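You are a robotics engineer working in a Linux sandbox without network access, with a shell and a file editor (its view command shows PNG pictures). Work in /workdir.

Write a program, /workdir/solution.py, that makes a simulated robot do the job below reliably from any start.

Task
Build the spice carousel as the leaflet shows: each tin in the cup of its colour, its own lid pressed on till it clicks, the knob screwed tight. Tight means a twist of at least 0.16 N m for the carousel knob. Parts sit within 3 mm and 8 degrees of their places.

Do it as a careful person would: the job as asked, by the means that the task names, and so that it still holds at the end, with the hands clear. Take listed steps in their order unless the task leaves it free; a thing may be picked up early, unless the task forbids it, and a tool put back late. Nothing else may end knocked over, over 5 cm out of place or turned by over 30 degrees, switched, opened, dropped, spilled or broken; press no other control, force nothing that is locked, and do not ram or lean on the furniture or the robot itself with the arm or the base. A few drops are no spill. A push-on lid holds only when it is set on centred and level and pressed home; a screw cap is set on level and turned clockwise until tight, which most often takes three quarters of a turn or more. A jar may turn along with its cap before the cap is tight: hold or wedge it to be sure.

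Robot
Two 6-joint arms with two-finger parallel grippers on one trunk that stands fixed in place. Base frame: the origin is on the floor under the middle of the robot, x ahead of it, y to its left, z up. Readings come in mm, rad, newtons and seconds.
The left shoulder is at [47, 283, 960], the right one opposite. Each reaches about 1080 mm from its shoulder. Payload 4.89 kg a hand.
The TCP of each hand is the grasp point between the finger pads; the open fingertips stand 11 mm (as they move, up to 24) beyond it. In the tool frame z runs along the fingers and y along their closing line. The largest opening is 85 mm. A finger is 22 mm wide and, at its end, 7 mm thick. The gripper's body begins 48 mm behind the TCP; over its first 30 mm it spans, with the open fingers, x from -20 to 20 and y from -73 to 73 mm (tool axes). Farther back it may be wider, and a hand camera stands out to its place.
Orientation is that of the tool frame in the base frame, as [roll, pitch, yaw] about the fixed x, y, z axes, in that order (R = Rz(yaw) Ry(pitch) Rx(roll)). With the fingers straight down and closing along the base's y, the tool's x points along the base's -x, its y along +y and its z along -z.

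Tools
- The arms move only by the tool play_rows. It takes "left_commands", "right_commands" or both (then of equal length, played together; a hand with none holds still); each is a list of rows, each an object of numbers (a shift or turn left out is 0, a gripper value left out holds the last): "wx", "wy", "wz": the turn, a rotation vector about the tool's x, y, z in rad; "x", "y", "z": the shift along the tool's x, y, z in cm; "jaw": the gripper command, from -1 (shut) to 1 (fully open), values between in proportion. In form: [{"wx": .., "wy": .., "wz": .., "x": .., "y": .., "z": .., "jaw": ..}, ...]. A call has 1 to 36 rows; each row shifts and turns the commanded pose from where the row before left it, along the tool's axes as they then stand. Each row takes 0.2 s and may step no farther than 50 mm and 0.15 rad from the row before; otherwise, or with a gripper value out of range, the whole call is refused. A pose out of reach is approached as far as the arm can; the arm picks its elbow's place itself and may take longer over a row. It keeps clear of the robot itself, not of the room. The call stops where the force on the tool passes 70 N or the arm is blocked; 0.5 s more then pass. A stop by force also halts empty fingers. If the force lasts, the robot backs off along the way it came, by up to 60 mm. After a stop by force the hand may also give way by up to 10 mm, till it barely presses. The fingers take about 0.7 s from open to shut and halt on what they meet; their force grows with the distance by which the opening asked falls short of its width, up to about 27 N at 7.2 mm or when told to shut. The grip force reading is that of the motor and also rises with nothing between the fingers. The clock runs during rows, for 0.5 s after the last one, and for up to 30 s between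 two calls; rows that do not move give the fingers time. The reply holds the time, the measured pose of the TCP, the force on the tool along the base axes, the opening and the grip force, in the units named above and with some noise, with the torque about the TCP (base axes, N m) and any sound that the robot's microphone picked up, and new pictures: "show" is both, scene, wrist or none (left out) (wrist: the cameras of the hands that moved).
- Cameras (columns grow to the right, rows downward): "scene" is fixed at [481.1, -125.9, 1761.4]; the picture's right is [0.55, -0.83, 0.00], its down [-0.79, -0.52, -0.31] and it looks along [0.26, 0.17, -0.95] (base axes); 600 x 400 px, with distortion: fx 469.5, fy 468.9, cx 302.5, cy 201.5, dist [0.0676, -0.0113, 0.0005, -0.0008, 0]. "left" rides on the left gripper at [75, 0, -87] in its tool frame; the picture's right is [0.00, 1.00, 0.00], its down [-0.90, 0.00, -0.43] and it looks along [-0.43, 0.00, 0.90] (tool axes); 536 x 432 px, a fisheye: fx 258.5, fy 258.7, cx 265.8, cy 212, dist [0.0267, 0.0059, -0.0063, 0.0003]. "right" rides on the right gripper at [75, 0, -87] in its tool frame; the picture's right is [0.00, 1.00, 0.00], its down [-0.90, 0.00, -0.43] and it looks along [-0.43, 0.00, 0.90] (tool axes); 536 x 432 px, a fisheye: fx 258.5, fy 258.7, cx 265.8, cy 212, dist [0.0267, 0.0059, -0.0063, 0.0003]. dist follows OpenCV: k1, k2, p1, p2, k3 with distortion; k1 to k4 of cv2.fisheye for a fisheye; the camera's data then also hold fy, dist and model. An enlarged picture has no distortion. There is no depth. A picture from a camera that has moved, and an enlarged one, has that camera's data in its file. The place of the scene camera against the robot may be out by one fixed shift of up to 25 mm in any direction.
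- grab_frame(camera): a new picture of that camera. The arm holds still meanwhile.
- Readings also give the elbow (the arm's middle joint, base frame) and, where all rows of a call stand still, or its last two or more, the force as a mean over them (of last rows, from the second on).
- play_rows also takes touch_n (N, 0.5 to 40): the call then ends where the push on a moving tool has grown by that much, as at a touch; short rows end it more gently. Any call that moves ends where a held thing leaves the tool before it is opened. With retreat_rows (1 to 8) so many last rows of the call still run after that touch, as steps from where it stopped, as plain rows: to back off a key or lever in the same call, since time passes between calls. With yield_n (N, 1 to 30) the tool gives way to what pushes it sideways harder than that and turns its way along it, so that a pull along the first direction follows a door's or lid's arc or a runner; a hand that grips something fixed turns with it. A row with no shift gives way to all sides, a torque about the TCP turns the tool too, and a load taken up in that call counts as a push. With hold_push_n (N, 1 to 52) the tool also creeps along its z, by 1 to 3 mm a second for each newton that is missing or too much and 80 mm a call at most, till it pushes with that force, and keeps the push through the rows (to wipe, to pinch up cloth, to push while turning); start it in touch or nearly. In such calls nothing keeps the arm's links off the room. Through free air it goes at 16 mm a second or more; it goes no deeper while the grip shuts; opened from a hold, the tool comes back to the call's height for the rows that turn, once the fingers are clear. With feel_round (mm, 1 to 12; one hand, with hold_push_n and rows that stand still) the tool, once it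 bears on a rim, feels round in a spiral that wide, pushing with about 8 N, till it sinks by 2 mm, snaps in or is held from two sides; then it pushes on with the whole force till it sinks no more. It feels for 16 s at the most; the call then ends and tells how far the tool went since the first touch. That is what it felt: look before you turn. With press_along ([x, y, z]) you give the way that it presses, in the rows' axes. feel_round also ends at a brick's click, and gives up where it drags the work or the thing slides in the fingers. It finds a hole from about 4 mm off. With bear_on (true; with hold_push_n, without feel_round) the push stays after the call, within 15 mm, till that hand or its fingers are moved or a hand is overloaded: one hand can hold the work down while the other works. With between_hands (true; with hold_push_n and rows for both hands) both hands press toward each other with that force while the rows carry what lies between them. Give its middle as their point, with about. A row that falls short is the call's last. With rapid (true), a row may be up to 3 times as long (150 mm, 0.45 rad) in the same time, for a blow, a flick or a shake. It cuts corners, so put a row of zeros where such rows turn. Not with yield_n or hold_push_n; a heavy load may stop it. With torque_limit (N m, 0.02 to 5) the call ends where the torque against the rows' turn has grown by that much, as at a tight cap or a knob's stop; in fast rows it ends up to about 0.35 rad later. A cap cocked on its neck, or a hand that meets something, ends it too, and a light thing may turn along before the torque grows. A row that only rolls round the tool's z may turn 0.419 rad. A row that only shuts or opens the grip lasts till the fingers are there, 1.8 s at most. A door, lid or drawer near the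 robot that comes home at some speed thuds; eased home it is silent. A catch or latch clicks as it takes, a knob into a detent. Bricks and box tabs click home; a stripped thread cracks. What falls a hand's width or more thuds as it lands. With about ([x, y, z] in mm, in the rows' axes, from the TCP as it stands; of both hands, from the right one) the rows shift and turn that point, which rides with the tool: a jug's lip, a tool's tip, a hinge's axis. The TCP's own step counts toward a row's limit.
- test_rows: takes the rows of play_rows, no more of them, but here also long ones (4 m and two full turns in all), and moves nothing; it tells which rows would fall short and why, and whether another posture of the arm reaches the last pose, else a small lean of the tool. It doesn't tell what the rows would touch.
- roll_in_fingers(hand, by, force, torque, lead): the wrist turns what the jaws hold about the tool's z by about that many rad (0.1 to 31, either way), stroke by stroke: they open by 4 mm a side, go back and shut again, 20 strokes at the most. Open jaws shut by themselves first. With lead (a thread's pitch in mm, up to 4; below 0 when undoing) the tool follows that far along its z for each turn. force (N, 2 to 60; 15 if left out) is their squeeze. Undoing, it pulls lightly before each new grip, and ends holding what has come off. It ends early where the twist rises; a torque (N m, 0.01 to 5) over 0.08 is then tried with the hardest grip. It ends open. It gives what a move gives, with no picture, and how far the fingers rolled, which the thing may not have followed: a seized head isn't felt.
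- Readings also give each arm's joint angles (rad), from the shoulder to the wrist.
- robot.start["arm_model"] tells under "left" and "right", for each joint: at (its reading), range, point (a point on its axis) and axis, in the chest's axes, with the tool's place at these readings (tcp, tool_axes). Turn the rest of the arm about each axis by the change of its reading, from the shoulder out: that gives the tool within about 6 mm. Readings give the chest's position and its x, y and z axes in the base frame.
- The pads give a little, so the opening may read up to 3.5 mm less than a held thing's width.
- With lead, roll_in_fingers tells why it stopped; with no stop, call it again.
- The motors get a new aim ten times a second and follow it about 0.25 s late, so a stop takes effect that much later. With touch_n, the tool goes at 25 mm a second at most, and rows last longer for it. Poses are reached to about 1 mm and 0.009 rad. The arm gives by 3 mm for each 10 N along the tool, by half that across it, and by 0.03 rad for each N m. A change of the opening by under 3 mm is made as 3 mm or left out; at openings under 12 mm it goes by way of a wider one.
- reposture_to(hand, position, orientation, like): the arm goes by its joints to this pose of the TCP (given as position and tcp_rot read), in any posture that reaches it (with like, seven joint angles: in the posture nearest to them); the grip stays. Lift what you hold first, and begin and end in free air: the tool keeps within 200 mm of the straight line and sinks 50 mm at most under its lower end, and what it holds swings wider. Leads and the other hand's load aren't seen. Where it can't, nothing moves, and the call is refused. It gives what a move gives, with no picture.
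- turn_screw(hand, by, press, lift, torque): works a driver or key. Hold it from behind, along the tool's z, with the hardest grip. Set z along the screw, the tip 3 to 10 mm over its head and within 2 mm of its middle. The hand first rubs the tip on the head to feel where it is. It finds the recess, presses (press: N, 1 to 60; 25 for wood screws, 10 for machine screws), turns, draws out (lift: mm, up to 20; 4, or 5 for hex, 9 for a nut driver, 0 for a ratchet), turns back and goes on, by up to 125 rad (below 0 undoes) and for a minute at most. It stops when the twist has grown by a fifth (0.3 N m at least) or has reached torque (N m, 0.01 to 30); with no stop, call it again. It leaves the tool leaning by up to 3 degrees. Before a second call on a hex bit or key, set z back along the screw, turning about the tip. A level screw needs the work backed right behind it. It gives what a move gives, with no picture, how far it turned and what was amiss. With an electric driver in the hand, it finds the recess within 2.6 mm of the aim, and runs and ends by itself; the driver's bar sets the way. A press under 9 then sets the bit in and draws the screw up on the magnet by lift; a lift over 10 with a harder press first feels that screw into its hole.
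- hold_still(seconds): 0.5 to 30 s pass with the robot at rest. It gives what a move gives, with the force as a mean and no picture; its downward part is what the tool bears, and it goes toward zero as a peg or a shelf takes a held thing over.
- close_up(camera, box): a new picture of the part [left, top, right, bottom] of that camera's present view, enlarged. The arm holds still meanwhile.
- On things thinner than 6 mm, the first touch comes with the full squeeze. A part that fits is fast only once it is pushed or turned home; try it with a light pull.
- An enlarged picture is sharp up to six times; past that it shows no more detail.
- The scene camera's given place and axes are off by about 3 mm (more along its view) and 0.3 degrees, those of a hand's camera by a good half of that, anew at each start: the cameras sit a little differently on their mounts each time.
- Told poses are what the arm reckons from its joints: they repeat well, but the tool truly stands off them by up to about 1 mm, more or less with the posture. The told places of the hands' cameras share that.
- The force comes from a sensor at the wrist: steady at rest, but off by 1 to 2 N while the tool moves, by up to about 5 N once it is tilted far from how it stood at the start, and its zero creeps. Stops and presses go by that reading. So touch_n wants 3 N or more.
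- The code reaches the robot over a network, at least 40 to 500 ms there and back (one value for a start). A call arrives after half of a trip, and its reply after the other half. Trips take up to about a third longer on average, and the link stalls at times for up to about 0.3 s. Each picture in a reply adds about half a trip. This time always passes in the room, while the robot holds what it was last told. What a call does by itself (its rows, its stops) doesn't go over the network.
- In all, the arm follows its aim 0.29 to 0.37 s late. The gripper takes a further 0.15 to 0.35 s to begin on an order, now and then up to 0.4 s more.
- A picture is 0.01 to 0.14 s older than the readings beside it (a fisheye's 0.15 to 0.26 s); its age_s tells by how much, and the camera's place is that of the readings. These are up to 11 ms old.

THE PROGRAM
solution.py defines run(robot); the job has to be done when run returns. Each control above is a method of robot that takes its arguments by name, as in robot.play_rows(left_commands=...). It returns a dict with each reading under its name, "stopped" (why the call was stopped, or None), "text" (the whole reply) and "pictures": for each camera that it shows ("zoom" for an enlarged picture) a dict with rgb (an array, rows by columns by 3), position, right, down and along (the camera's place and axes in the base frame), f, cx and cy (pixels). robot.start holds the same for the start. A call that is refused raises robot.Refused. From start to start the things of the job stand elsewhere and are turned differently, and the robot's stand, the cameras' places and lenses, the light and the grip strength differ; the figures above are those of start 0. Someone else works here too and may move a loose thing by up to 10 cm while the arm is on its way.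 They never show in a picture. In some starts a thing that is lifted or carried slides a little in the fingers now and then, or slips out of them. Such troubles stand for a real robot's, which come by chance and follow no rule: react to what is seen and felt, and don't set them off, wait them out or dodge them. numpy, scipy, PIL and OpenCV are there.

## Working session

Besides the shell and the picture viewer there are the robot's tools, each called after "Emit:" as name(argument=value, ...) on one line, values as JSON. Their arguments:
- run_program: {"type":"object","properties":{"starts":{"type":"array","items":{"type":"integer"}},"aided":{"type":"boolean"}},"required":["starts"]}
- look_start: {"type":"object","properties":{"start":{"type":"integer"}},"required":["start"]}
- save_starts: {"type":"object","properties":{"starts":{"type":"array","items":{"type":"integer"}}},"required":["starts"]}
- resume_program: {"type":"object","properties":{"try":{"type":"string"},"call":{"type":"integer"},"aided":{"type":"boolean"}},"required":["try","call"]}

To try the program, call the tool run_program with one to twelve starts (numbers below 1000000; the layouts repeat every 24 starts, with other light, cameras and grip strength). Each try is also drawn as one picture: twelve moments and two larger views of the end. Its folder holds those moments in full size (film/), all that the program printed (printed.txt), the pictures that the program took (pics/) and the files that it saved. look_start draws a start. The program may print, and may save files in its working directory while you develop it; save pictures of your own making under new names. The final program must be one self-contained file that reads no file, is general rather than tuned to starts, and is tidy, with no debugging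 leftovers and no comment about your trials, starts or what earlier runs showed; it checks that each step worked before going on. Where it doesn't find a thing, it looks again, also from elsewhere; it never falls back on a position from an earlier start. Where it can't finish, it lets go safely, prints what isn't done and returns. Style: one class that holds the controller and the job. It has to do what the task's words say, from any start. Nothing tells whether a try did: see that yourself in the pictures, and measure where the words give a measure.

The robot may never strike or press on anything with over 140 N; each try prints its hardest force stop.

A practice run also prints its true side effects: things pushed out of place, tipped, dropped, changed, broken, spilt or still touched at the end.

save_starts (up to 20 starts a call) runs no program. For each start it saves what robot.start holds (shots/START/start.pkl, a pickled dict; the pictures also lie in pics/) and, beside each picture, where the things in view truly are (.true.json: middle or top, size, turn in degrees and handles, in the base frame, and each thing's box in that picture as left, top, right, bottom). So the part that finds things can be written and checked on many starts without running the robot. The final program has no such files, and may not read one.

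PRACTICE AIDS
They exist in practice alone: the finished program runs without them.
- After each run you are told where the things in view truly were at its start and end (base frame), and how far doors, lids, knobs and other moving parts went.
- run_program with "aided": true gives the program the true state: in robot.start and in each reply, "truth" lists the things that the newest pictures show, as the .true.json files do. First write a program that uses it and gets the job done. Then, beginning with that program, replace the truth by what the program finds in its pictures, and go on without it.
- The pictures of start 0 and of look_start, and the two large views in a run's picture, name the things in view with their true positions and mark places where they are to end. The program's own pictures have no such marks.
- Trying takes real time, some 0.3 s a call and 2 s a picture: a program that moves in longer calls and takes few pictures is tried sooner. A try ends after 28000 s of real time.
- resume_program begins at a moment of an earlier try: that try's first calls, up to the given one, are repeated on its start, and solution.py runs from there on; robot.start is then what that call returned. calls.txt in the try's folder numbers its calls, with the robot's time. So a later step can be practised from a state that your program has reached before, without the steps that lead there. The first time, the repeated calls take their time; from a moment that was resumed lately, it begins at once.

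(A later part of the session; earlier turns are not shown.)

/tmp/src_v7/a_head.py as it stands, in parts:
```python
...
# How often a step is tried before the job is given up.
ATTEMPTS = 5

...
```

```bash
cd /workdir && sed -n 420,860p solution.py
```

```text
            for view, local, directions in outlines:
                if len(local) < 12:
                    continue
                pixel = np.linalg.norm(pivot - view.origin) / view.f
                points = local @ now.rot.T + now.pos
                pixels, normals = self.normals(view, points, directions @ now.rot.T)
                offset, weight = self.nearest_edges(view, pixels, normals, max(reach / pixel, 1.5))
                weight *= (pixel / 0.6) ** 2 * 200 / len(points)
                nudged = points + 0.01 * (freedoms[:, None, :3] + np.cross(freedoms[:, None, 3:], points - pivot))
                effects = ((self.project(view, nudged) - pixels) * normals).sum(2) * 100
                stiffness += (effects * weight) @ effects.T
                pull += effects @ (weight * offset)
            amounts += np.linalg.solve(stiffness, pull)
        return self.moved(body, amounts @ freedoms, pivot)

    def sweep(self, view, local, directions, body, shifts, blur):
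        """How well the edges of a body agree with the picture, blurred by that length, at each of the shifts."""
        if len(local) < 12:
            return np.full(len(shifts), -1.0)
        points = local @ body.rot.T + body.pos
        blur = max(1.0, round(blur * view.f / np.linalg.norm(points.mean(0) - view.origin)))
        _, normals = self.normals(view, points, directions @ body.rot.T)
        return self.across(view, blur, self.project(view, points[:, None] + shifts), normals)[1].mean(0)

    def fit(self, view, part, freedoms, search, blockers=(), turns=(np.zeros(3),), pivot=None):
        """Finds a part near its supposed pose; returns a copy of it with the fitted pose and a score.

        It is first sought as far as search along the first two freedoms, at each of the trial turns.
        """
        blockers = list(blockers)
        pivot = self.middle(part) if pivot is None else pivot
        pixel = np.linalg.norm(pivot - view.origin) / view.f
        pitch = max(search / 14, 0.7, pixel)
        ways = freedoms[:2, :3] / np.linalg.norm(freedoms[:2, :3], axis=1, keepdims=True)
        ticks = np.arange(-np.ceil(search / pitch), np.ceil(search / pitch) + 1) * pitch
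        shifts = np.stack(np.meshgrid(ticks, ticks), -1).reshape(-1, 2) @ ways
        best = (-np.inf, part)
        for turn in turns:
            trial = self.moved(part, np.r_[0, 0, 0, turn], pivot)
            scores = self.sweep(view, *self.contour(view, trial, blockers, 5.0), trial, shifts, 0.6 * pitch)
            if scores.max() > best[0]:
                best = (scores.max(), self.moved(trial, np.r_[shifts[scores.argmax()], 0, 0, 0], pivot))
        found = self.align([view], lambda _, body: self.contour(view, body, blockers, 2.0), best[1], freedoms, pivot,
                           np.array([1.6, 1.3, 1.0, 0.8, 0.6, 0.5, 0.4]) * max(1.0, pitch / 1.2))
        local, directions = self.contour(view, found, blockers, 2.0)
        score = self.sweep(view, local, directions, found, np.zeros((1, 3)), 0.25)[0]
        found.score = score / CLEAR_SCORES[part.kind]
        return found

    @staticmethod
    def middle(part):
        return part.pos + part.rot[:, 2] * np.max(PROFILES[part.kind], 0)[1] / 2

    def calibrate(self, hand):
        """Corrects the pose of the hand's camera from where it sees the open finger pads."""
        hand.camera_shift, hand.camera_turn = np.zeros(3), np.eye(3)
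        position, axes = self.measured(hand.name)
        view = self.snap(hand, position - 6 * axes[:, 2], 70)
        ends = (np.array(PAD_EDGES) + [0, self.reading(hand, "finger_gap") / 2, 0])
        ends = np.concatenate([ends, ends * [1, -1, 1]])
        local = np.linspace(ends[:, 0], ends[:, 1], 14).reshape(-1, 3)
        directions = np.tile(ends[:, 1] - ends[:, 0], (14, 1))
        directions /= np.linalg.norm(directions, axis=1, keepdims=True)
        pads = SimpleNamespace(pos=position, rot=axes)
        ticks = np.arange(-7.2, 7.3, 0.6)
        shifts = np.stack(np.meshgrid(ticks, ticks, ticks), -1).reshape(-1, 3)
        pads.pos = position + shifts[self.sweep(view, local, directions, pads, shifts, 0.0).argmax()]
        pads = self.align([view], lambda *_: (local, directions), pads, np.diag([3, 3, 3, 0.006, 0.006, 0.006]),
                          position, [0.9, 0.8, 0.6, 0.6, 0.5, 0.5])
        hand.camera_turn = pads.rot.T @ axes
        hand.camera_shift = pads.rot.T @ (view.origin - pads.pos) - axes.T @ (view.origin - position)
        hand.calibration = self.sweep(view, local, directions, pads, np.zeros((1, 3)), 0.0)[0]

    # ---- finding things ----

    def bare_map(self, view):
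        """Per pixel: 1 for the bare table, -1 for anything else and 0 where the hand is in the way."""
        tones = np.log(cv2.GaussianBlur(view.rgb.astype(np.float32), (0, 0), 1.5) + 6)
        tint, light = tones[..., ::2] - tones[..., 1:2], tones[..., 1]
        weight = np.exp(3 * (light - light.max()))
        counts, bins = np.histogramdd(tint.reshape(-1, 2), 100, [(-1, 1)] * 2, weights=weight.ravel())
        commonest = np.unravel_index(cv2.GaussianBlur(counts, (0, 0), 1).argmax(), counts.shape)
        view.tint = bins[0][list(commonest)] + 0.01
        alike = np.linalg.norm(tint - view.tint, axis=2) < TABLE_TINT_RANGE
        bare = alike & (light > np.average(light, weights=alike * weight) - TABLE_SHADE_RANGE)
        bare &= self.edge_field(view.rgb, 1.0)[..., 0] < (4 * EDGE_SLOPE) ** 2
        pixels = np.stack(np.meshgrid(*(np.linspace(0, n, 100) for n in light.shape[::-1])), -1).reshape(-1, 2)
        far = view.origin + 400 * np.c_[(pixels - view.centre) / view.f, np.ones(len(pixels))] @ view.axes
        blocked = cv2.dilate(self.hidden(view, far, []).reshape(100, 100).astype(np.float32), np.ones((3, 3)))
        return np.where(bare, 1, -1).astype(np.float32) * (cv2.resize(blocked, light.shape[::-1]) < 0.5)

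    def votes(self, views, grid, height):
        """For a grid of places at one height: the sum of what the views say, and how many of them see each place."""
        points = np.dstack([grid, np.full(grid.shape[:2], height)])
        said = np.array([self.sample(view.bare, self.project(view, points)) for view in views])
        return said.sum(0), abs(said).sum(0)

    def rough_table_height(self, views):
        """The height at which the views agree best on where the table is bare."""
        def agreement(height):
            total, count = self.votes(views, WORKSPACE[::2, ::2], height)
            return (total ** 2 - count).sum() / (count ** 2 - count).sum()
        return max(np.arange(self.table - 260, self.table + 60, 5), key=agreement)

    def map_table(self, views, heights):
        """For each place of the workspace: how far it lies inside the bare table, a thing on it, and its edge."""
        totals, counts = np.swapaxes([self.votes(views, WORKSPACE, self.table + height) for height in heights], 0, 1)
        seen = counts[0] > 0.5
        bare = (totals[0] > -0.3 * counts[0]) & ~((totals < -0.7 * counts) & (counts > 1.5)).any(0) & seen
        bare = cv2.morphologyEx(np.uint8(bare), cv2.MORPH_OPEN, np.ones((3, 3)))
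        _, labels, stats, _ = cv2.connectedComponentsWithStats(bare)
        bare = labels == 1 + stats[1:, cv2.CC_STAT_AREA].argmax()
        top = cv2.fillConvexPoly(np.zeros(bare.shape, np.uint8), cv2.convexHull(cv2.findNonZero(np.uint8(bare))), 1) > 0
        return [cv2.distanceTransform(np.pad(np.uint8(mask), 1), cv2.DIST_L2, 5)[1:-1, 1:-1] * MAP_PITCH
                for mask in (bare, top & seen & ~bare, top)]

    @staticmethod
    def blobs(depth):
        """Discs (x, y, radius) that fill the things on the table, the largest first."""
        depth, discs = depth.copy(), []
        while depth.max() > 5:
            place, radius = WORKSPACE.reshape(-1, 2)[depth.argmax()], depth.max()
            discs.append((*place, radius))
            depth = np.minimum(depth, np.linalg.norm(WORKSPACE - place, axis=2) - radius + 2)
        return np.array(discs).reshape(-1, 3)

    def classify(self, view, pixels, colour):
        """For rows of pixels: whether they are nearest to a colour, and how saturated they are."""
        balanced = pixels / self.white / np.percentile(view.rgb[::8, ::8, 1], 90)
        hue, saturation, light = cv2.split(cv2.cvtColor(np.float32(balanced), cv2.COLOR_RGB2HSV))
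        if colour not in HUES:
            return (saturation < 0.25) & (light < (0.45 if colour == "black" else 2)), np.ones(hue.shape)
        nearest = abs(self.wrapped(hue[..., None] - list(HUES.values()))).argmin(-1)
        return nearest == list(HUES).index(colour), saturation

    def skin(self, part, solid=0):
        """Points all over one of a part's shapes."""
        kind, offset = self.solids(part)[solid]
        profile = np.array(PROFILES[kind], float)
        ring = np.exp(2j * np.pi * np.arange(14) / 14)
        points = np.concatenate([np.c_[r * ring.real, r * ring.imag, z + 0 * ring.real]
                                 for ends in zip(profile, np.roll(profile, -1, 0))
                                 for r, z in np.linspace(*ends, int(np.linalg.norm(ends[1] - ends[0]) / 4) + 2)[1:-1]])
        return (points + offset) @ part.rot.T + part.pos

    def overlap(self, part, others):
        """How deep a part would reach into the table or into other parts."""
        pairs = [pair for other in others for pair in ((part, other), (other, part))]
        depths = [self.depth_in(kind, (self.skin(one) - two.pos) @ two.rot - offset).max()
                  for one, two in pairs for kind, offset in self.solids(two)]
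        return max([self.table - self.lowest(part), *depths])

    def likeness(self, views, part, points, colour, blockers=()):
        """The share of a colour among those points of a part that the views show: a half if they show none."""
        share, total = 0.01, 0.02
        for view in views:
            alike, saturation = self.classify(view, self.sample(view.rgb, self.project(view, points)[None]), colour)
            shown = ~self.hidden(view, points, [part, *blockers])
            weight = np.clip(saturation[0, shown] - 0.2, 0, 0.25)
            share, total = share + weight @ alike[0, shown], total + (weight + 0.02).sum()
        return share / total

    def match(self, views, part, shifts, blur, blockers=()):
        """A copy of the part at the shift where its edges agree best with all the views together, with a score."""
        total, count = np.zeros(len(shifts)), 0
        for view in views:
            local, directions = self.contour(view, part, list(blockers), 4.0)
            if len(local) >= 12:
                total += len(local) * self.sweep(view, local, directions, part, shifts, blur)
                count += len(local)
        found = self.moved(part, np.r_[shifts[total.argmax()], 0, 0, 0], part.pos)
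        found.score, found.edge_count = total.max() / (count + 20) / CLEAR_SCORES[part.kind], count
        return found

    @staticmethod
    def lattice(reach, pitch, height=0.0):
        """Shifts of up to reach on the level, and of up to height up and down."""
        level, up = (pitch * np.arange(-np.floor(size / pitch), np.floor(size / pitch) + 1) for size in (reach, height))
        return np.stack(np.meshgrid(level, level, up), -1).reshape(-1, 3)

    @staticmethod
    def lowest(part):
        radii, heights = np.transpose(PROFILES[part.kind])
        return part.pos[2] + (heights * part.rot[2, 2] - radii * np.hypot(*part.rot[:2, 2])).min()

    def posed(self, part, rot, place):
        """A copy of the part that rests on the table in an attitude, with its middle over a place."""
        copy = self.copied(part, np.r_[place - rot[:2, 2] * self.size(part)[1] / 2, 0], rot)
        copy.pos[2] = self.table - self.lowest(copy)
        return copy

    def attitudes(self, part, fallen):
        """The ways in which a part may stand on the table, or else those in which it may lie on it."""
        if fallen:
            return [self.turn(UP, heading) @ self.turn([0, 1, 0], LYING_TILTS[part.kind])
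                    for heading in range(0, 360, 15) if part.kind in LYING_TILTS]
        return [self.turn(UP, spin) for spin in (range(0, 120, 12) if part.kind == "deck" else [0])]

    def colour_match(self, views, part, blockers=()):
        """How surely the colours at a part's pose are its own; a deck is turned so that its cups' colours are right."""
        if part.kind != "deck":
            return min(1.0, 2 * self.likeness(views, part, self.skin(part), part.colour, blockers))
        shares = np.array([[self.likeness(views, part, self.skin(part, 1 + cup), colour) for cup in range(3)]
                           for colour in DECKS[part.name]])
        sums = [np.trace(np.roll(shares, -turn, 1)) / 3 for turn in range(3)]
        part.rot = part.rot @ self.turn(UP, 120 * np.argmax(sums))
        return min(1.0, 2 * max(sums))

    def nearest_views(self, views, point):
        return sorted((view for view in views if not self.hidden(view, point[None], [])[0]),
                      key=lambda view: np.linalg.norm(view.origin - point))[:4]

    def best_match(self, views, trials, reach):
        """The trial pose that fits best when it is shifted on the level within reach and turned a little."""
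        found = max((self.match(views, trial, self.lattice(reach, 3), 2.4) for trial in trials), key=SCORE)
        turns = [-7, -3.5, 0, 3.5, 7] if len(trials) > 1 else [0]
        trials = [self.moved(found, np.r_[0, 0, 0, UP * np.radians(turn)], self.middle(found)) for turn in turns]
        return max((self.match(views, trial, self.lattice(3, 1), 1.0) for trial in trials), key=SCORE)

    def candidates(self, views, place, parts, fallen):
        """The poses at which each of some parts of one kind fits best on the table near a place."""
        views = self.nearest_views(views, np.r_[place, self.table + 20])
        trials = [self.posed(parts[0], rot, place) for rot in self.attitudes(parts[0], fallen)]
        if not trials:
            return []
        found = self.best_match(views, trials, 24)
        copies = [self.copied(part, found.pos, found.rot) for part in parts]
        for copy in copies:
            copy.score = found.score * self.colour_match(views, copy) if found.score > 0.25 else 0.0
        return copies

    def covered(self, discs, parts):
        """Which discs have their middles on one of the parts."""
        return self.aside(discs[:, None], self.columns(parts, False)).min(1, initial=np.inf) < 5

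    def recognise(self, views, found):
        """Adds the poses of the parts that are not yet among those found, first of those that clearly stand."""
        seeds, options = self.blobs(self.map_table(views, (3, 15, 30, 48))[1]), []
        for fallen, least_score in ((False, SURE_SCORE), (True, FOUND_SCORE)):
            for seed in seeds[~self.covered(seeds, found.values())]:
                for kind, (least, most) in BLOB_RADII.items():
                    parts = [part for part in self.kit.values() if part.kind == kind and part.name not in found]
                    if parts and least <= seed[2] <= most:
                        options += self.candidates(views, seed[:2], parts, fallen)
            for option in sorted(options, key=SCORE, reverse=True):
                if option.score > least_score and not self.covered(self.middle(option)[None], found.values())[0]:
                    found.setdefault(option.name, option)
        for name, part in self.kit.items():
            resting = found.get(name)
            if resting is None or name in self.parts and not self.unmoved(resting):
                known = [pose for pose in found.values() if pose.name != name]
                closer = self.find_fallen(views, part, self.likely_places(views, part, resting, seeds, known), known)
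                if closer.score > (SURE_SCORE if resting and self.standing(resting) else LIKELY_SCORE):
                    found[name] = closer

    def unmoved(self, pose):
        return pose.name in self.parts and np.linalg.norm(pose.pos - self.parts[pose.name].pos) < 5

    def colour_votes(self, views, colour, points, known):
        """How well the views agree that there is a patch of a colour at each of a grid of points, on no known part."""
        skins = [self.skin(part, index + (part.kind == "deck")) for part in known
                 for index, (_, tint) in enumerate(self.landmarks(part)) if tint == colour]
        total, count = 0.0, 1.0
        for view in views:
            alike, saturation = self.classify(view, view.rgb, colour)
            vivid = np.float32(alike * np.clip(4 * saturation - 1.2, 0, 1) * abs(view.bare))
            for skin in skins:
                cv2.fillConvexPoly(vivid, cv2.convexHull(np.int32(self.project(view, skin).clip(-9999, 9999))), 0)
            layers = np.dstack([cv2.GaussianBlur(vivid, (0, 0), 12), abs(view.bare)])
            said = self.sample(layers, self.project(view, points))
            total, count = total + said[..., 0], count + said[..., 1]
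        return total / count

    def landmarks(self, part):
        """The middles of a deck's cups, or the middle of any other part, each with its colour."""
        if part.kind == "deck":
            return [(self.cup_offset(cup) + UP * (CUP_FLOOR + CUP_RIM) / 2, colour)
                    for cup, colour in enumerate(DECKS[part.name])]
        return [(UP * self.size(part)[1] / 2, part.colour)]

    def likely_places(self, views, part, resting, seeds, known):
        """Where the first landmark of a part that has fallen may be, the likeliest place first."""
        landmark, colour = self.landmarks(part)[0]
        places, last = [], part.pos[:2] if part.name in self.parts else WORKSPACE.mean((0, 1))
        if colour != "grey":
            grid, columns = WORKSPACE[::2, ::2][self.ground[::2, ::2] > 0], self.columns(known)
            points = np.array([np.c_[grid, np.full(len(grid), self.table + height)] for height in range(6, 190, 6)])
            below = np.where(self.aside(grid[:, None], columns) < 25, columns[:, 3], 0).max(1, initial=self.table)
            votes = self.colour_votes(views, colour, points, known) * (points[..., 2] < below + 45)
            votes, points = (votes / (1 + np.linalg.norm(grid - last, axis=1) / 400)).ravel(), points.reshape(-1, 3)
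            while len(places) < 3 and votes.max() > 0.05:
                places.append(points[votes.argmax()])
                votes[np.linalg.norm((points - places[-1]) * [1, 1, 0.6], axis=1) < 25] = 0
        if part.kind != "deck":
            # The views agree best on the colour of a part's upper side, and its middle lies lower.
            places = [place - UP * self.size(part)[1] / 5 for place in places]
            if part.name != "foot" and self.support(part).seated:
                places.insert(1, self.seat(part) + landmark + 4 * UP)
            new = self.aside(seeds[:, None], self.clutter).min(1, initial=np.inf) > 10
            seeds = seeds[new & ~self.covered(seeds, known)]
            order = np.argsort(np.linalg.norm(seeds[:, :2] - last, axis=1) - 10 * seeds[:, 2])
            places += [np.r_[seed[:2], self.table + 18] for seed in seeds[order[:3]]]
        return [resting.pos + resting.rot @ landmark, *places] if resting else places

    def inspect(self, place, radius):
        """Close pictures of a place from several sides."""
        hand = self.hands["left" if place[1] > 0 else "right"]
        views = []
        for yaw in (-105, -35, 35, 105):
            for tilt in (15, 30):
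                pose = np.r_[place, yaw, tilt]
                pose = self.above(hand, pose - np.r_[120 * self.frame(pose)[:, 2], 0, 0])
                if self.posture(hand, pose[None])[0] > 30:
                    self.travel(hand, pose)
                    views.append(self.snap(hand, place, radius))
                    break
        return views

    def judge(self, views, part, blockers):
        """Scores a pose by its edges and colours, and by whether there is room for it."""
        # The arm's readings are a little off at each view, so each view gets a small shift of its own.
        matches = [self.match([view], part, self.lattice(2, 1, 2), 0.5, blockers) for view in views]
        score = sum(match.score * (match.edge_count + 20) for match in matches)
        score /= sum(match.edge_count for match in matches) + 20
        score *= self.colour_match(views, part, blockers) * (self.overlap(part, blockers) < 4)
        if part.kind == "open tin":
            # Its edges are much alike either way up, but only its top is coloured.
            points = self.skin(part)
            heights = (points - part.pos) @ part.rot[:, 2]
            top, underside = (self.likeness(views, part, points[abs(heights - height) < 0.1], part.colour, blockers)
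                              for height in (self.size(part)[1], 0))
            score *= 1.05 if top > underside else 0.8
        # An upturned lid shows all the edges of an upright one, and those of its hollow as well.
        return score + 0.15 * (part.kind == "lid" and self.lean(part) > 130 and score > SURE_SCORE)

    def refine(self, views, trial, blockers):
        """Fits a trial pose to close views in all its freedoms, and scores it."""
        found = self.align(views, lambda view, body: self.contour(view, body, blockers, 3.0), trial,
                           np.diag([5, 5, 5, 0.2, 0.2, 0.2]), self.middle(trial), [4, 3.5, 3, 2.5, 2, 1.5, 1.2, 1, 1])
        found.score = self.judge(views, found, blockers)
        return found

    def find_fallen(self, views, part, places, known):
        """Looks closely for a part in any attitude: it may lean on other things or lie on them."""
        deck, best = part.kind == "deck", SimpleNamespace(score=0.0)
        step, pitch, blur = (9, 4, 2.5) if deck else (18, 3, 1.5)
        angles = [(heading, tilt, spin) for tilt in range(0, 60 if deck else 181, step)
                  for heading in np.linspace(0, 360, int(360 / step * np.sin(np.radians(tilt))) + 1, endpoint=False)
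                  for spin in (range(0, 360, 8) if deck else [0])]
        rots, landmarks = Rotation.from_euler("ZYZ", angles, degrees=True).as_matrix(), self.landmarks(part)
        for place in places:
            close = self.inspect(place, 125 if deck else self.size(part)[1] / 2 + 45)
            close = close or self.nearest_views(views, place)
            blockers = [other for other in known if np.linalg.norm(other.pos - place) < 170]
            origins, chosen = place - rots @ landmarks[0][0], range(len(rots))
            if deck:
                votes = sum(self.colour_votes(views, colour, (origins + rots @ at)[None], known)[0]
                            for at, colour in landmarks)
                chosen = np.argsort(-votes)[:40]
            trials = [self.match(close, self.copied(part, origins[index], rots[index]),
                                 self.lattice(15, pitch, 16), blur, blockers) for index in chosen]
            found = max((self.refine(close, trial, blockers) for trial in sorted(trials, key=SCORE)[-16:]), key=SCORE)
            best = max(best, found, self.refine(close, found, blockers), key=SCORE)
            if best.score > SURE_SCORE:
                break
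        return self.settled(best) if best.score else best

    def settled(self, part):
        """Rounds a fitted pose off: plumb and on the table where it nearly is, and a tube the right way up."""
        middle = self.middle(part)
        if part.kind in ("washer", "spacer") and self.lean(part) > 90:
            part.rot = part.rot @ self.turn([0, 1, 0], 180)
        if self.slant(part) < 4:
            part.rot = self.turn(UP, self.spin(part.rot)) @ self.turn([0, 1, 0], 0 if self.standing(part) else 180)
        part.pos = part.pos + middle - self.middle(part)
        if abs(self.lowest(part) - self.table) < 2.5:
            part.pos[2] += self.table - self.lowest(part)
        return part

    def find_carousel(self, views):
        """Finds the unfinished carousel anew by its uppermost deck, or else by its foot."""
        top = next(self.kit[name] for name in ("spice deck", "herb deck", "foot") if self.kit[name].seated)
        views = self.nearest_views(views, self.middle(top))
        trials = [self.copied(top, top.pos, rot) for rot in self.attitudes(top, False)]
        for reach in (9, 120):
            found = self.best_match(views, trials, reach)
            if found.score * self.colour_match(views, found) > FAINT_SCORE:
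                return self.move_carousel(top, found)

    def move_carousel(self, part, found):
        """Moves the record of the carousel along with one of its parts."""
        self.kit["foot"].pos[:2], part.rot = found.pos[:2], found.rot
        for other in self.parts.values():
            if other.seated:
                other.pos = self.seat(other)

    def look_around(self, swap):
        """Takes pictures of the whole workspace; swap chooses the other vantage at each station."""
        views = []
        for index, y in enumerate(STATIONS):
            hand = self.hands["left" if y > 0 else "right"]
            x, tilt, target = VANTAGES[(index + swap) % 2]
            if hand.gap < 80:
                self.jaws(hand, 85)
            self.travel(hand, np.array([x, y, self.state["chest position"][2] + 110, 0, tilt]))
            if hand.calibration < 0.82:
                self.calibrate(hand)
            views.append(self.snap(hand, np.array([target, y, self.table]), 265))
            views[-1].bare = self.bare_map(views[-1])
        self.white = np.exp(np.insert(np.median([view.tint for view in views], 0), 1, 0))
        return views

    def measure_table(self, views):
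        """Finds the table's height in the pictures, and then exactly by a light touch at an empty place."""
        hand = self.hands["left"]
        self.table = self.rough_table_height(views)
        room, _, self.ground = self.map_table(views, (0, 20, 45))
        poses = np.c_[WORKSPACE.reshape(-1, 2), np.tile([self.table + self.tip(0), 0, 0], (room.size, 1))]
        merit = np.minimum(room.ravel(), 70) + np.minimum(poses[:, 1], 0) / 2 - poses[:, 0] / 100
        high = [0, 0, POST_TOP + HEADROOM, 0, 0]
        goal = poses[np.where(self.posture(hand, poses + high)[0] > 30, merit, -np.inf).argmax()]
        self.jaws(hand, 0)
        self.travel(hand, goal + high)
        self.move(hand, goal + [0, 0, 60, 0, 0])
        self.move(hand, goal + [0, 0, 10, 0, 0], step=5.0, touch_n=7.0)
        if not self.glide(hand, goal - [0, 0, 40, 0, 0], step=1.3, touch_n=4.0):
            raise RuntimeError("the table is not where it was seen")
        self.table = hand.pose[2] - self.tip(0)
        self.move(hand, hand.pose + high)

    def note_clutter(self, views):
        """Notes what else stands on the table, taller the wider it is, and room for furniture to the right of it."""
        _, things, self.ground = self.map_table(views, (3,))
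        discs = self.blobs(things * (self.ground > 8))
        discs = discs[self.aside(discs[:, None], self.columns(self.parts.values(), False)).min(1, initial=np.inf) > 12]
        x, y = WORKSPACE[self.ground > 0].min(0)
        self.clutter = np.vstack([np.c_[discs, self.table + 15 + 2 * discs[:, 2], 0 * discs[:, 2]],
                                  (x + 400, y - 430, 0, self.table + FURNITURE_HEIGHT, 400)])

    def survey(self):
        """Looks the table over, from other places too if need be, and notes where each part is."""
```

```bash
cd /workdir && sed -n 900,1225p solution.py
```

```text
    @staticmethod
    def heading(part):
        """The direction towards which a part leans or lies."""
        return np.degrees(np.arctan2(part.rot[1, 2], part.rot[0, 2]))

    def standing(self, part):
        return self.lean(part) < 50

    def on_table(self, part):
        """Whether a part stands upright on the table itself."""
        return self.lean(part) < 1 and part.pos[2] < self.table + 2.5

    def others(self, part):
        return [other for other in self.parts.values() if other.name != part.name]

    @staticmethod
    def size(part):
        """A part's radius and length."""
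        return np.max(PROFILES[part.kind], 0)

    @staticmethod
    def spin(rot):
        return np.degrees(np.arctan2(-rot[0, 1], rot[1, 1]))

    def columns(self, parts, clutter=True):
        """Parts and clutter as upright columns (x, y, radius, top, half side of a square that the radius rounds)."""
        columns = list(self.clutter) if clutter else []
        for part in parts:
            for kind, offset in self.solids(part):
                profile = np.array(PROFILES[kind])
                if self.lean(part) < 20:
                    rings = [corner for corner in profile if not (profile > corner + [-0.5, 0.5]).all(1).any()]
                else:
                    rings = [(profile[:, 0].max(), z) for z in np.linspace(0.15, 0.85, 4) * profile[:, 1].max()]
                for radius, height in rings:
                    x, y, z = part.pos + part.rot @ (offset + UP * height)
                    columns.append((x, y, radius, z + radius * np.hypot(*part.rot[:2, 2]), 0))
        return np.array(columns).reshape(-1, 5)

    @staticmethod
    def aside(points, columns):
        """The level distances from points to the sides of columns."""
        dx, dy = (np.maximum(abs(points[..., k] - columns[..., k]) - columns[..., 4], 0) for k in (0, 1))
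        return np.hypot(dx, dy) - columns[..., 2]

    def clearance(self, poses, gap, columns):
        """How far the hand stays from the table and the columns at each pose; the fingertips may come down close."""
        local = self.hand_points(gap)
        points = poses[:, None, :3] + local @ self.frame(poses).transpose(0, 2, 1)
        heights = points[..., 2] + 12 * (local[:, 2] > self.tip(gap) - 20)
        room = heights.min(1) - self.table
        for column in columns[self.aside(poses.mean(0), columns) < 230]:
            low = heights.min(0) < column[3] + 25
            apart = np.maximum(self.aside(points[:, low], column), heights[:, low] - column[3])
            room = np.minimum(room, apart.min(1, initial=25))
        return room

    def arm_room(self, hand, poses, columns):
        """For each pose: the reach to spare, and how far the wrist's housings stay from the table and the columns."""
        spare, housings = self.posture(hand, poses)
        spare[(np.linalg.norm(housings[..., :2] - hand.home[:2] * [1, -1], axis=2) < PARKING_RADIUS).any(1)] = 0
        housings = housings[:, :, None]
        apart = np.hypot(np.maximum(self.aside(housings, columns), 0), np.maximum(housings[..., 2] - columns[:, 3], 0))
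        height = housings[..., 2].min((1, 2)) - self.table
        return spare, np.minimum(apart.min((1, 2), initial=np.inf), height) - HOUSING_RADIUS

    def level(self, poses, local, columns):
        """The least heights at which points in the tool frame pass safely over everything."""
        points = local @ self.frame(poses).transpose(0, 2, 1)
        level = self.table + LOOSE_HEIGHT - points[..., 2].min(1)
        for column in columns[columns[:, 3] > self.table + LOOSE_HEIGHT]:
            over = self.aside(points + poses[:, None, :3], column) < (8 if column[4] else 28)
            level = np.maximum(level, np.where(over, column[3] - points[..., 2], 0).max(1))
        return level + HEADROOM

    def swept_points(self, gap, part=None, grip=None):
        """Points of the hand and of the part that it holds, in the tool frame."""
        points = [self.hand_points(gap)]
        if part is not None:
            ring = np.exp(2j * np.pi * np.arange(16) / 16)
            points += [np.c_[r * ring.real, r * ring.imag, z + 0 * ring.real] @ grip[1].T + grip[0]
                       for radius, z in PROFILES[part.kind] for r in (radius, radius / 2)]
        return np.concatenate(points)

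    def route(self, hand, start, goal, local, columns):
        """Waypoints from above one pose to above another, bent towards the arm where its reach asks for it."""
        change = abs(goal - start)
        count = int(max(np.hypot(*change[:2]) / 30, change[3] / 7, change[4] / 7)) + 2
        for bend in (0, 40, 80, 130, 190):
            poses = np.linspace(start, goal, count)
            inward = hand.base[:2] - poses[:, :2]
            swell = bend * np.sin(np.linspace(0, np.pi, count))[:, None]
            poses[:, :2] += swell * inward / np.linalg.norm(inward, axis=1, keepdims=True)
            poses[:, 2] = np.maximum(self.level(poses, local, columns), poses[:, 2])
            for _ in range(8):
                poses[self.arm_room(hand, poses, columns)[1] < 12, 2] += 20
            need = poses[:, 2]
            need = np.max([need, np.r_[need[1:], 0], np.r_[0, need[:-1]]], 0)
            poses[:, 2] = np.minimum(np.maximum.accumulate(need), np.maximum.accumulate(need[::-1])[::-1])
            if self.posture(hand, poses)[0].min() > 3:
                return poses
        return None

    def pose_costs(self, hand, poses, gap, columns, rise):
        """A cost for working at each pose and rising from it: infinite without the reach or the room."""
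        spare, apart = self.arm_room(hand, poses, columns)
        spare = np.minimum(spare, self.posture(hand, poses + [0, 0, rise, 0, 0])[0])
        usable = (spare > 10) & (apart > 14)
        room = np.full(len(poses), -1.0)
        if usable.any():
            room[usable] = self.clearance(poses[usable], gap, columns)
        out = poses[:, :2] - hand.base[:2]
        twist = abs(poses[:, 3] - np.degrees(np.arctan2(out[:, 1], out[:, 0])))
        costs = np.maximum(11 - room, 0) ** 2 / 8 + np.maximum(40 - spare, 0) ** 2 / 100 + (twist / 90) ** 2
        return np.where(room > 2.5, costs, np.inf)

    def endwise(self, part, yaw):
        return self.slant(part) >= 50 and abs(np.sin(np.radians(yaw - self.heading(part)))) > 0.7

    def width(self, part, yaw):
        return self.size(part)[1] if self.endwise(part, yaw) else GRIPS[part.kind][0]

    def grasp_poses(self, part, yaws, tilt):
        """The hand poses that take a part at a group of yaws."""
        _, low, slack = GRIPS[part.kind]
        poses = np.c_[np.zeros((len(yaws), 3)), yaws, np.full(len(yaws), tilt)]
        axes, axis = self.frame(poses), part.rot[:, 2]
        from_top = self.standing(part) or part.kind in ("lid", "washer") and axis @ axes[0][:, 2] < -0.6
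        askew, _, cosine = -(axis if from_top else UP) @ axes[0]
        sine = abs(askew)
        if from_top:
            corner = max(11 - slack / max(sine, 0.01), 0)
            anchor, depth = part.pos + axis * (low + (11 - corner) * sine), 0
        else:
            anchor = self.middle(part) if self.endwise(part, yaws[0]) else part.pos + axis * LYING_GRIPS[part.kind]
            corner = 3 * sine
            depth = min((anchor[2] - self.lowest(part) - 2 - (11 - corner) * sine) / cosine, 12)
        poses[:, :3] = anchor - axes @ [np.sign(askew) * corner, 0, self.tip(self.width(part, yaws[0])) - depth]
        return poses

    def grasp_yaws(self, part, upright=False):
        """Groups of yaws for taking a part; within a group the part lies alike in the hand."""
        if self.slant(part) < 1:
            return [YAWS]
        if self.slant(part) < 50:
            turns = [turn for turn in range(0, 360, 20) if self.slant(part) * abs(np.sin(np.radians(turn))) < 10]
        else:
            turns = (0, 180) if upright else (0, 180, 90, -90, 25, -25, 155, -155)
        return [self.heading(part) + turn + np.array([-360.0, 0, 360]) for turn in turns]

    def seat_poses(self, grip, seat, yaws, lean=0.0):
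        """The hand poses that put the held part on a seat, upright or with a lean."""
        x, y, z = grip[1][:, 2]
        tilt = np.degrees(np.arctan2(-x, -z))
        tilt = tilt - np.sign(tilt) * lean if abs(y) < 0.7 else 0.0
        poses = np.c_[np.zeros((len(yaws), 3)), yaws, np.full(len(yaws), tilt)]
        poses[:, :3] = seat - self.frame(poses) @ grip[0]
        return poses

    def grip_at(self, pose, part):
        axes = self.frame(pose)
        return axes.T @ (part.pos - pose[:3]), axes.T @ part.rot

    def plan(self, part, seat, rise, spin=None, lean=0.0, tilts=TILTS, reserved=()):
        """Chooses the hand, the grasp and the yaw for putting a part on a seat that is entered from rise above it.

        Where it matters, spin tells how an upright part is to be turned there, or where a lying one is to point.
        """
        rest = np.vstack([self.columns(self.others(part)), *reserved])
        around = np.vstack([rest, self.columns([part], False)]) if self.lean(part) < 1 else rest
        options = []
        for tilt in tilts:
            for hand in self.hands.values():
                base_cost = (tilt / 18) ** 2 + max(-hand.side * part.pos[1], 0) / 40 + (hand is not self.active)
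                if sum(option[0] < base_cost for option in options) >= 6:
                    continue
                for group in self.grasp_yaws(part, not lean):
                    width, grasps = self.width(part, group[0]), self.grasp_poses(part, group, tilt)
                    grip = self.grip_at(grasps[0], part)
                    seats = self.seat_poses(grip, seat, YAWS, lean)
                    if abs(seats[0, 4]) > (46 if self.standing(part) else 62):
                        continue
                    taking = self.pose_costs(hand, grasps, min(width + OPEN_BY, 85), around, 85)
                    if np.isinf(taking.min()):
                        continue
                    turns = YAWS - group[:, None]
                    seating = self.pose_costs(hand, seats, width + RELEASE_BY, rest, rise + 40)
                    costs = base_cost + taking[:, None] + seating
                    costs += abs(turns) / 90 + (max(abs(seats[0, 4]) - 45, 0) / 8) ** 2
                    if spin is not None:
                        x, y, _ = (self.frame(seats) @ grip[1][:, 2]).T
                        facing = np.degrees(np.arctan2(y, x)) if lean else self.spin(part.rot) + turns
                        costs += np.where(abs(self.wrapped(facing - spin)) > 5, np.inf, 0)
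                    for index in np.argsort(costs, axis=None)[:3]:
                        row, column = np.unravel_index(index, costs.shape)
                        options.append((costs[row, column], hand, grasps[row], seats[column]))
        for cost, hand, grasp, goal in sorted(options, key=lambda option: option[0]):
            local = self.swept_points(self.width(part, grasp[3]), part, self.grip_at(grasp, part))
            if np.isfinite(cost) and self.route(hand, grasp, goal, local, rest) is not None:
                return SimpleNamespace(hand=hand, grasp=grasp, goal=goal, cost=cost, seat=seat, lean=lean)
        return SimpleNamespace(hand=None, cost=np.inf)

    def ground_for(self, radius):
        """Points of the table that can bear a part, and their distances from the nearer and the farther arm."""
        points = WORKSPACE[::2, ::2][self.ground[::2, ::2] > radius + 22]
        return points, *np.sort([np.linalg.norm(points - hand.base[:2], axis=1) for hand in self.hands.values()], 0)

    def free_spots(self, part, reserved=()):
        """A few roomy places on the table for a part, the best first."""
        radius = max(self.size(part) * [1, 0 if self.standing(part) else 0.5])
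        points, near, far = self.ground_for(radius)
        columns = np.vstack([self.columns(self.others(part)), *reserved])
        room = self.aside(points[:, None], columns).min(1) - radius
        costs = np.maximum(75 - room, 0) ** 2 / 200 + np.maximum(near - 830, 0) / 15 + np.maximum(far - 900, 0) / 60
        costs = np.where(room > 12, costs + np.linalg.norm(points - part.pos[:2], axis=1) / 100, np.inf)
        spots = []
        while len(spots) < 8 and np.isfinite(costs.min()):
            spots.append(points[costs.argmin()])
            costs[np.linalg.norm(points - spots[-1], axis=1) < 70] = np.inf
        return spots

    def plan_aside(self, part, onward=None, reserved=(), upright=True):
        """Plans moving a part to a roomy place; onward(part) plans what follows from there.

        A part that is not stood up is laid with its top towards the robot, or else as it lay.
        """
        best = SimpleNamespace(hand=None, cost=np.inf)
        lean = 0.0 if upright else LYING_TILTS.get(part.kind, 90.0)
        headings = [None] if upright else [180, 140, 220, self.heading(part)]
        for rank, (spot, heading) in enumerate(product(self.free_spots(part, reserved), headings)):
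            posed = self.posed(part, self.turn(UP, heading or 0) @ self.turn([0, 1, 0], lean), spot)
            plan = self.plan(part, posed.pos, 40, heading, lean)
            plan.cost += rank / 2
            if onward and plan.cost < best.cost:
                plan.cost += onward(posed).cost
            best = min(best, plan, key=lambda option: option.cost)
            if best.cost < 8 + 2 * rank:
                break
        return best

    def building_site(self):
        """Where the foot should stand for the arms to reach the whole carousel, and the parts in the way there."""
        foot = self.parts["foot"]
        points, near, far = self.ground_for(self.size(foot)[0])
        costs = np.maximum(near - 832, 0) ** 2 / 60 + np.maximum(far - 840, 0) ** 2 / 300
        costs += np.linalg.norm(points - foot.pos[:2], axis=1) / 60
        costs[(near > 872) | (self.aside(points[:, None], self.clutter).min(1) < 100)] = np.inf
        rooms = {part.name: self.aside(points[:, None], self.columns([part], False)).min(1)
                 for part in self.others(foot)}
        for name, room in rooms.items():
            costs += np.where(room < 76, 150 if name in DECKS else 20, np.maximum(95 - room, 0) ** 2 / 100)
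        best = costs.argmin()
        return np.r_[points[best], self.table], [self.parts[name] for name, room in rooms.items() if room[best] < 76]

    # ---- moving and looking ----

    def travel(self, hand, goal):
        """Goes up, over and down to a pose, after sending the other arm out of the way."""
        if self.active is not hand:
            self.travel(self.active, self.active.home)
        self.active = hand
        local = self.swept_points(hand.gap, hand.held, hand.grip)
        route = self.route(hand, hand.pose, goal, local, self.obstacles(hand))
        if route is None:
            raise RuntimeError(f"the {hand.name} arm has no way to its goal")
        self.move(hand, *route, goal, step=45.0)

    def move(self, hand, *waypoints, **options):
        """A move that nothing should stop, and in which nothing should be lost."""
        stopped = self.glide(hand, *waypoints, **options)
        self.check_hold(hand)
        if stopped:
            raise RuntimeError(f"the {hand.name} hand was stopped: {stopped}")

    def obstacles(self, hand):
        return self.columns(part for part in self.parts.values() if part is not hand.held)

    @staticmethod
    def at_height(pose, height):
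        return np.r_[pose[:2], height, pose[3:]]

    def above(self, hand, pose):
        """The pose raised to a safe height."""
        local = self.swept_points(hand.gap, hand.held, hand.grip)
        return self.at_height(pose, max(self.level(pose[None], local, self.obstacles(hand))[0], pose[2]))

    def check_hold(self, hand):
        """Updates the pose of the held part, and raises if it has left the fingers."""
        part = hand.held
        if part is None:
            return
        position, axes = self.measured(hand.name)
        part.pos, part.rot = position + axes @ hand.grip[0], axes @ hand.grip[1]
        gap = float(self.reading(hand, "finger_gap"))
        if gap < 0.6 * hand.gap or "left the tool" in (self.state["stopped"] or ""):
            hand.held, hand.gap = None, gap
            raise RuntimeError(f"the {part.name} slipped out of the fingers")

    def note_grip(self, hand):
        position, axes = self.measured(hand.name)
        hand.grip = (axes.T @ (hand.held.pos - position), axes.T @ hand.held.rot)

    def freedoms(self, part, shift, lift):
        """The twists by which a resting part may differ from its supposed pose."""
        spin = 0.1 * (part.kind == "deck" or self.slant(part) > 1)
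        return np.diag([shift, shift, lift, 0, 0, spin])

    @staticmethod
    def trial_turns(axis, most, step):
        """Rotation vectors about an axis, of up to so many degrees either way."""
        return axis * np.radians(np.arange(-most, most + 1, step))[:, None]

    def sight(self, hand, part, search, lift=0.6):
        """Looks at a resting part and fits it."""
        size = self.size(part)
        view = self.snap(hand, self.middle(part), np.hypot(size[0], size[1] / 2) + search + 4)
        freedoms = self.freedoms(part, search / 2, lift)
        turns = self.trial_turns(UP, 30 if freedoms[5, 5] else 0, 2.5)
        return self.fit(view, part, freedoms, search, self.others(part), turns)

    def sight_in_hand(self, hand):
        """Looks at the held part and corrects the record of how it lies in the fingers. Tells whether it has slid."""
        part = hand.held
        position, axes = self.measured(hand.name)
        size = self.size(part)
```

```bash
cd /workdir && sed -n 1300,1500p solution.py
```

```text
                  press_along=(-hand.aim[1][2]).tolist())
        self.resync(hand)
        self.check_hold(hand)

    def let_go(self, hand):
        hand.held = None
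        self.jaws(hand, hand.gap + RELEASE_BY)
        self.move(hand, self.above(hand, hand.pose), step=25.0)

    def look_beside(self, hand, goal):
        """Carries the held part to a pose beside its goal, from which the camera sees the seat."""
        offset = (self.size(hand.held)[0] + 32) * np.r_[self.frame(goal)[:, 1], 0, 0]
        top = self.above(hand, goal)
        poses = np.array([self.above(hand, top + offset), self.above(hand, top - offset)])
        self.travel(hand, poses[self.posture(hand, poses)[0].argmax()])

    # ---- the job ----

    def seat(self, part):
        """Where the underside of a part belongs."""
        if part.name in LEVELS:
            return np.r_[self.parts["foot"].pos[:2], self.table + LEVELS[part.name]]
        support = self.support(part)
        if part.kind == "lid":
            return support.pos + UP * LID_SEAT
        return support.pos + support.rot @ self.cup_offset(DECKS[support.name].index(part.colour)) + UP * CUP_FLOOR

    def support(self, part):
        """The part that shows where this one belongs."""
        if part.kind == "lid":
            return self.kit[part.colour + " tin"]
        if part.name in LEVELS:
            return self.kit[{"washer": "foot", "herb deck": "foot", "knob": "spice deck"}.get(part.name, "herb deck")]
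        return self.kit[next(deck for deck, colours in DECKS.items() if part.colour in colours)]

    def rise(self, part):
        """How far above its seat a part first meets the carousel."""
        return POST_TOP - LEVELS[part.name] if part.name in LEVELS else 14.0

    def wanted_spin(self, part):
        return self.spin(self.parts["herb deck"].rot) + 180 if part.name == "spice deck" else None

    def update_support(self, hand, part):
        """Looks at what the part goes on, and moves the record of the carousel along with it."""
        support = self.support(part)
        found = self.sight(hand, support, 9)
        if found.score < FAINT_SCORE:
            raise RuntimeError(f"the {support.name} is not where it was left")
        if support.name in LEVELS:
            self.move_carousel(support, found)
        else:
            support.pos = np.r_[found.pos[:2], support.pos[2]]

    def set_aside(self, part, onward=None, reserved=(), upright=True):
        self.set_down(self.take(part, lambda: self.plan_aside(part, onward, reserved, upright)))

    def set_down(self, plan):
        """Puts the held part on the table as planned."""
        hand, part = plan.hand, plan.hand.held
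        self.travel(hand, self.above(hand, plan.goal))
        with suppress(RuntimeError):
            self.sight_in_hand(hand)
        goal = self.seat_poses(hand.grip, plan.seat, plan.goal[3:4], plan.lean)[0]
        self.move(hand, self.at_height(goal, hand.pose[2]))
        if self.lower(hand, goal) > 8 and plan is not hand.way_back:
            raise RuntimeError(f"the {part.name} met something on its way down to the table")
        if plan.lean < 1 and plan.seat[2] < self.table + 2.5:
            part.pos[2], part.rot = self.table, self.turn(UP, self.spin(part.rot))
        self.let_go(hand)
        self.locate(hand, part)

    def place_foot(self, foot):
        """Stands the foot within the reach of both arms."""
        site, in_the_way = self.building_site()
        for part in in_the_way:
            self.set_aside(part, None, [(*site[:2], 85, self.table, 0)], self.standing(part))
        if np.linalg.norm(site - foot.pos) > 10 or not self.on_table(foot):
            self.set_down(self.take(foot, lambda: self.plan(foot, site, 40)))
        foot.seated = True

    def make_room(self, deck):
        """Before a deck goes on, moves those loose parts away that the finished carousel would shut in."""
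        top = self.table + LEVELS["spice deck"] + CUP_FLOOR + LOOSE_HEIGHT
        carousel = [(*self.seat(deck)[:2], self.size(deck)[0], top, 0)]

        def lifting(posed, reserved=carousel):
            return self.plan(posed, posed.pos, 40, None, self.lean(posed), reserved=reserved)
        for part in self.others(deck):
            if not part.seated and lifting(part).cost > lifting(part, ()).cost + 15:
                self.stand_up(part, lifting)

    def stand_up(self, part, onward):
        """Stands a part on the table. Where one turn of the hand won't do, it is first laid down more handily."""
        def standing_up(laid):
            plan = self.plan(laid, np.r_[self.middle(laid)[:2], self.table], 40)
            plan.cost = min(plan.cost, 40)
            return plan
        for _ in range(2):
            cost = 0 if self.standing(part) else self.plan_aside(part).cost
            if cost <= 16 or cost <= self.plan_aside(part, standing_up, upright=False).cost:
                break
            self.set_aside(part, standing_up, upright=False)
        self.set_aside(part, onward)

    def bring(self, part, tilts=TILTS):
        """Takes a part and holds it just over its seat. Returns the hand and the pose that seats it."""
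        def planner(posed=part):
            return self.plan(posed, self.seat(part), self.rise(part), self.wanted_spin(part), tilts=tilts)
        if not self.on_table(part) or planner().cost > 14 and self.plan_aside(part, planner).cost < planner().cost:
            self.stand_up(part, planner)
        plan = self.take(part, planner)
        hand, yaw, first_grip = plan.hand, plan.goal[3], plan.hand.grip
        self.look_beside(hand, plan.goal)
        self.update_support(hand, part)
        for look in range(6):
            slid = self.sight_in_hand(hand)
            if slid and part.kind == "lid":
                self.move(hand, hand.pose + [0, 0, 10, 0, 0])
                continue
            if self.wanted_spin(part) is not None:
                yaw = hand.pose[3] + self.wrapped(self.wanted_spin(part) - self.spin(part.rot))
            goal, planned = (self.seat_poses(grip, self.seat(part), [yaw])[0] for grip in (hand.grip, first_grip))
            if abs(goal - planned).max() > 14:
                break
            self.move(hand, self.at_height(goal, hand.pose[2]), goal + [0, 0, self.rise(part) + 7, 0, 0])
            # Over its tin a lid can't be told from it, so the look from beside it has to do.
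            if not slid and (look or part.kind == "lid"):
                return hand, goal
        raise RuntimeError(f"the {part.name} has slid too far in the fingers")

    def at_seat(self, part, height=4.0):
        """Whether a part stands level over its seat, no more than height above it, and turned as it should be."""
        off, spin = part.pos - self.seat(part), self.wanted_spin(part)
        turned = spin is not None and abs(self.wrapped(self.spin(part.rot) - spin)) > 4
        return self.lean(part) < 8 and np.hypot(*off[:2]) < 5 and -4 < off[2] < height and not turned

    def fit_on(self, part):
        """Sets a part on the post or into its cup, unless it is found there already."""
        if self.at_seat(part):
            part.pos, part.rot, part.seated = self.seat(part), self.turn(UP, self.spin(part.rot)), True
            return
        if part.kind == "deck":
            self.make_room(part)
        hand, goal = self.bring(part)
        self.ease_down(hand, goal, 6)
        part.pos, part.rot = self.seat(part), self.turn(UP, self.spin(part.rot))
        self.let_go(hand)
        self.confirm(hand, part)

    def ease_down(self, hand, goal, slack):
        """Lowers the held part to within slack of its goal, feeling for the hole where it catches."""
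        for _ in range(4):
            if self.lower(hand, goal) < slack:
                return
            self.feel_in(hand)
        raise RuntimeError(f"the {hand.held.name} does not go down to its seat")

    def confirm(self, hand, part):
        """Looks whether a part sits in its place."""
        if part.name not in LEVELS:
            self.update_support(hand, part)
        part.pos = self.seat(part)
        found = self.sight(hand, part, 5, 1.5)
        if found.score < FOUND_SCORE or not self.at_seat(found):
            raise RuntimeError(f"the {part.name} does not sit in its place")
        part.rot, part.seated = found.rot, True

    def push(self, hand, depth, force):
        """Pushes down slowly until the force is met. Tells whether the lid has clicked by then."""
        self.glide(hand, hand.pose - [0, 0, depth, 0, 0], step=1.0, free=False, touch_n=force)
        return "snap" in self.heard or "click" in self.heard

    def press_lid(self, lid):
        """Sets a lid on its tin and presses it home; if it slides in the fingers, their tips press it."""
        hand, goal = self.bring(lid)
        self.ease_down(hand, goal, 8)
        clicked = any(self.push(hand, self.shortfall(hand, goal) + 6, force) for force in (8, 12))
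        lid.pos, lid.rot = self.seat(lid), np.eye(3)
        self.let_go(hand)
        if not clicked:
            self.jaws(hand, 0)
            top = np.r_[lid.pos + UP * self.size(lid)[1] - self.frame(goal)[:, 2] * self.tip(0), goal[3:]]
            self.move(hand, self.at_height(top, hand.pose[2]), top + [0, 0, 12, 0, 0])
            clicked = self.push(hand, 24, 30)
            self.move(hand, self.above(hand, hand.pose), step=25.0)
        if not clicked:
            raise RuntimeError(f"the {lid.name} did not click")
        lid.seated = True

    def run_down(self, hand):
        """Rolls the gripped knob down its thread until the twist rises; the jaws end open round it."""
        start, turned = hand.pose, 0.0
        while turned < 2 * np.pi * (THREAD_LENGTH / THREAD_PITCH + 1.5):
            reply = self.call("roll_in_fingers", hand=hand.name, by=12.0, force=20.0,
                              torque=KNOB_TWIST, lead=THREAD_PITCH)
            turned += reply["fingers rolled"]
            if reply["stopped"]:
                break
        self.resync(hand)
        self.move(hand, np.r_[hand.pose[:3], start[3:]])
```

```bash
cd /workdir && sed -i 's/^ATTEMPTS = 5$/ATTEMPTS = 8/' src/a_head.py && ./build.sh && diff solution.py /tmp/final_v5.py; python3 -m py_compile solution.py && cp solution.py /tmp/final_v6.py && md5sum solution.py
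```

```text
58c58
< ATTEMPTS = 8
---
> ATTEMPTS = 5
84504d1b9adc5fa233cf59ad0c937ddf  solution.py
```

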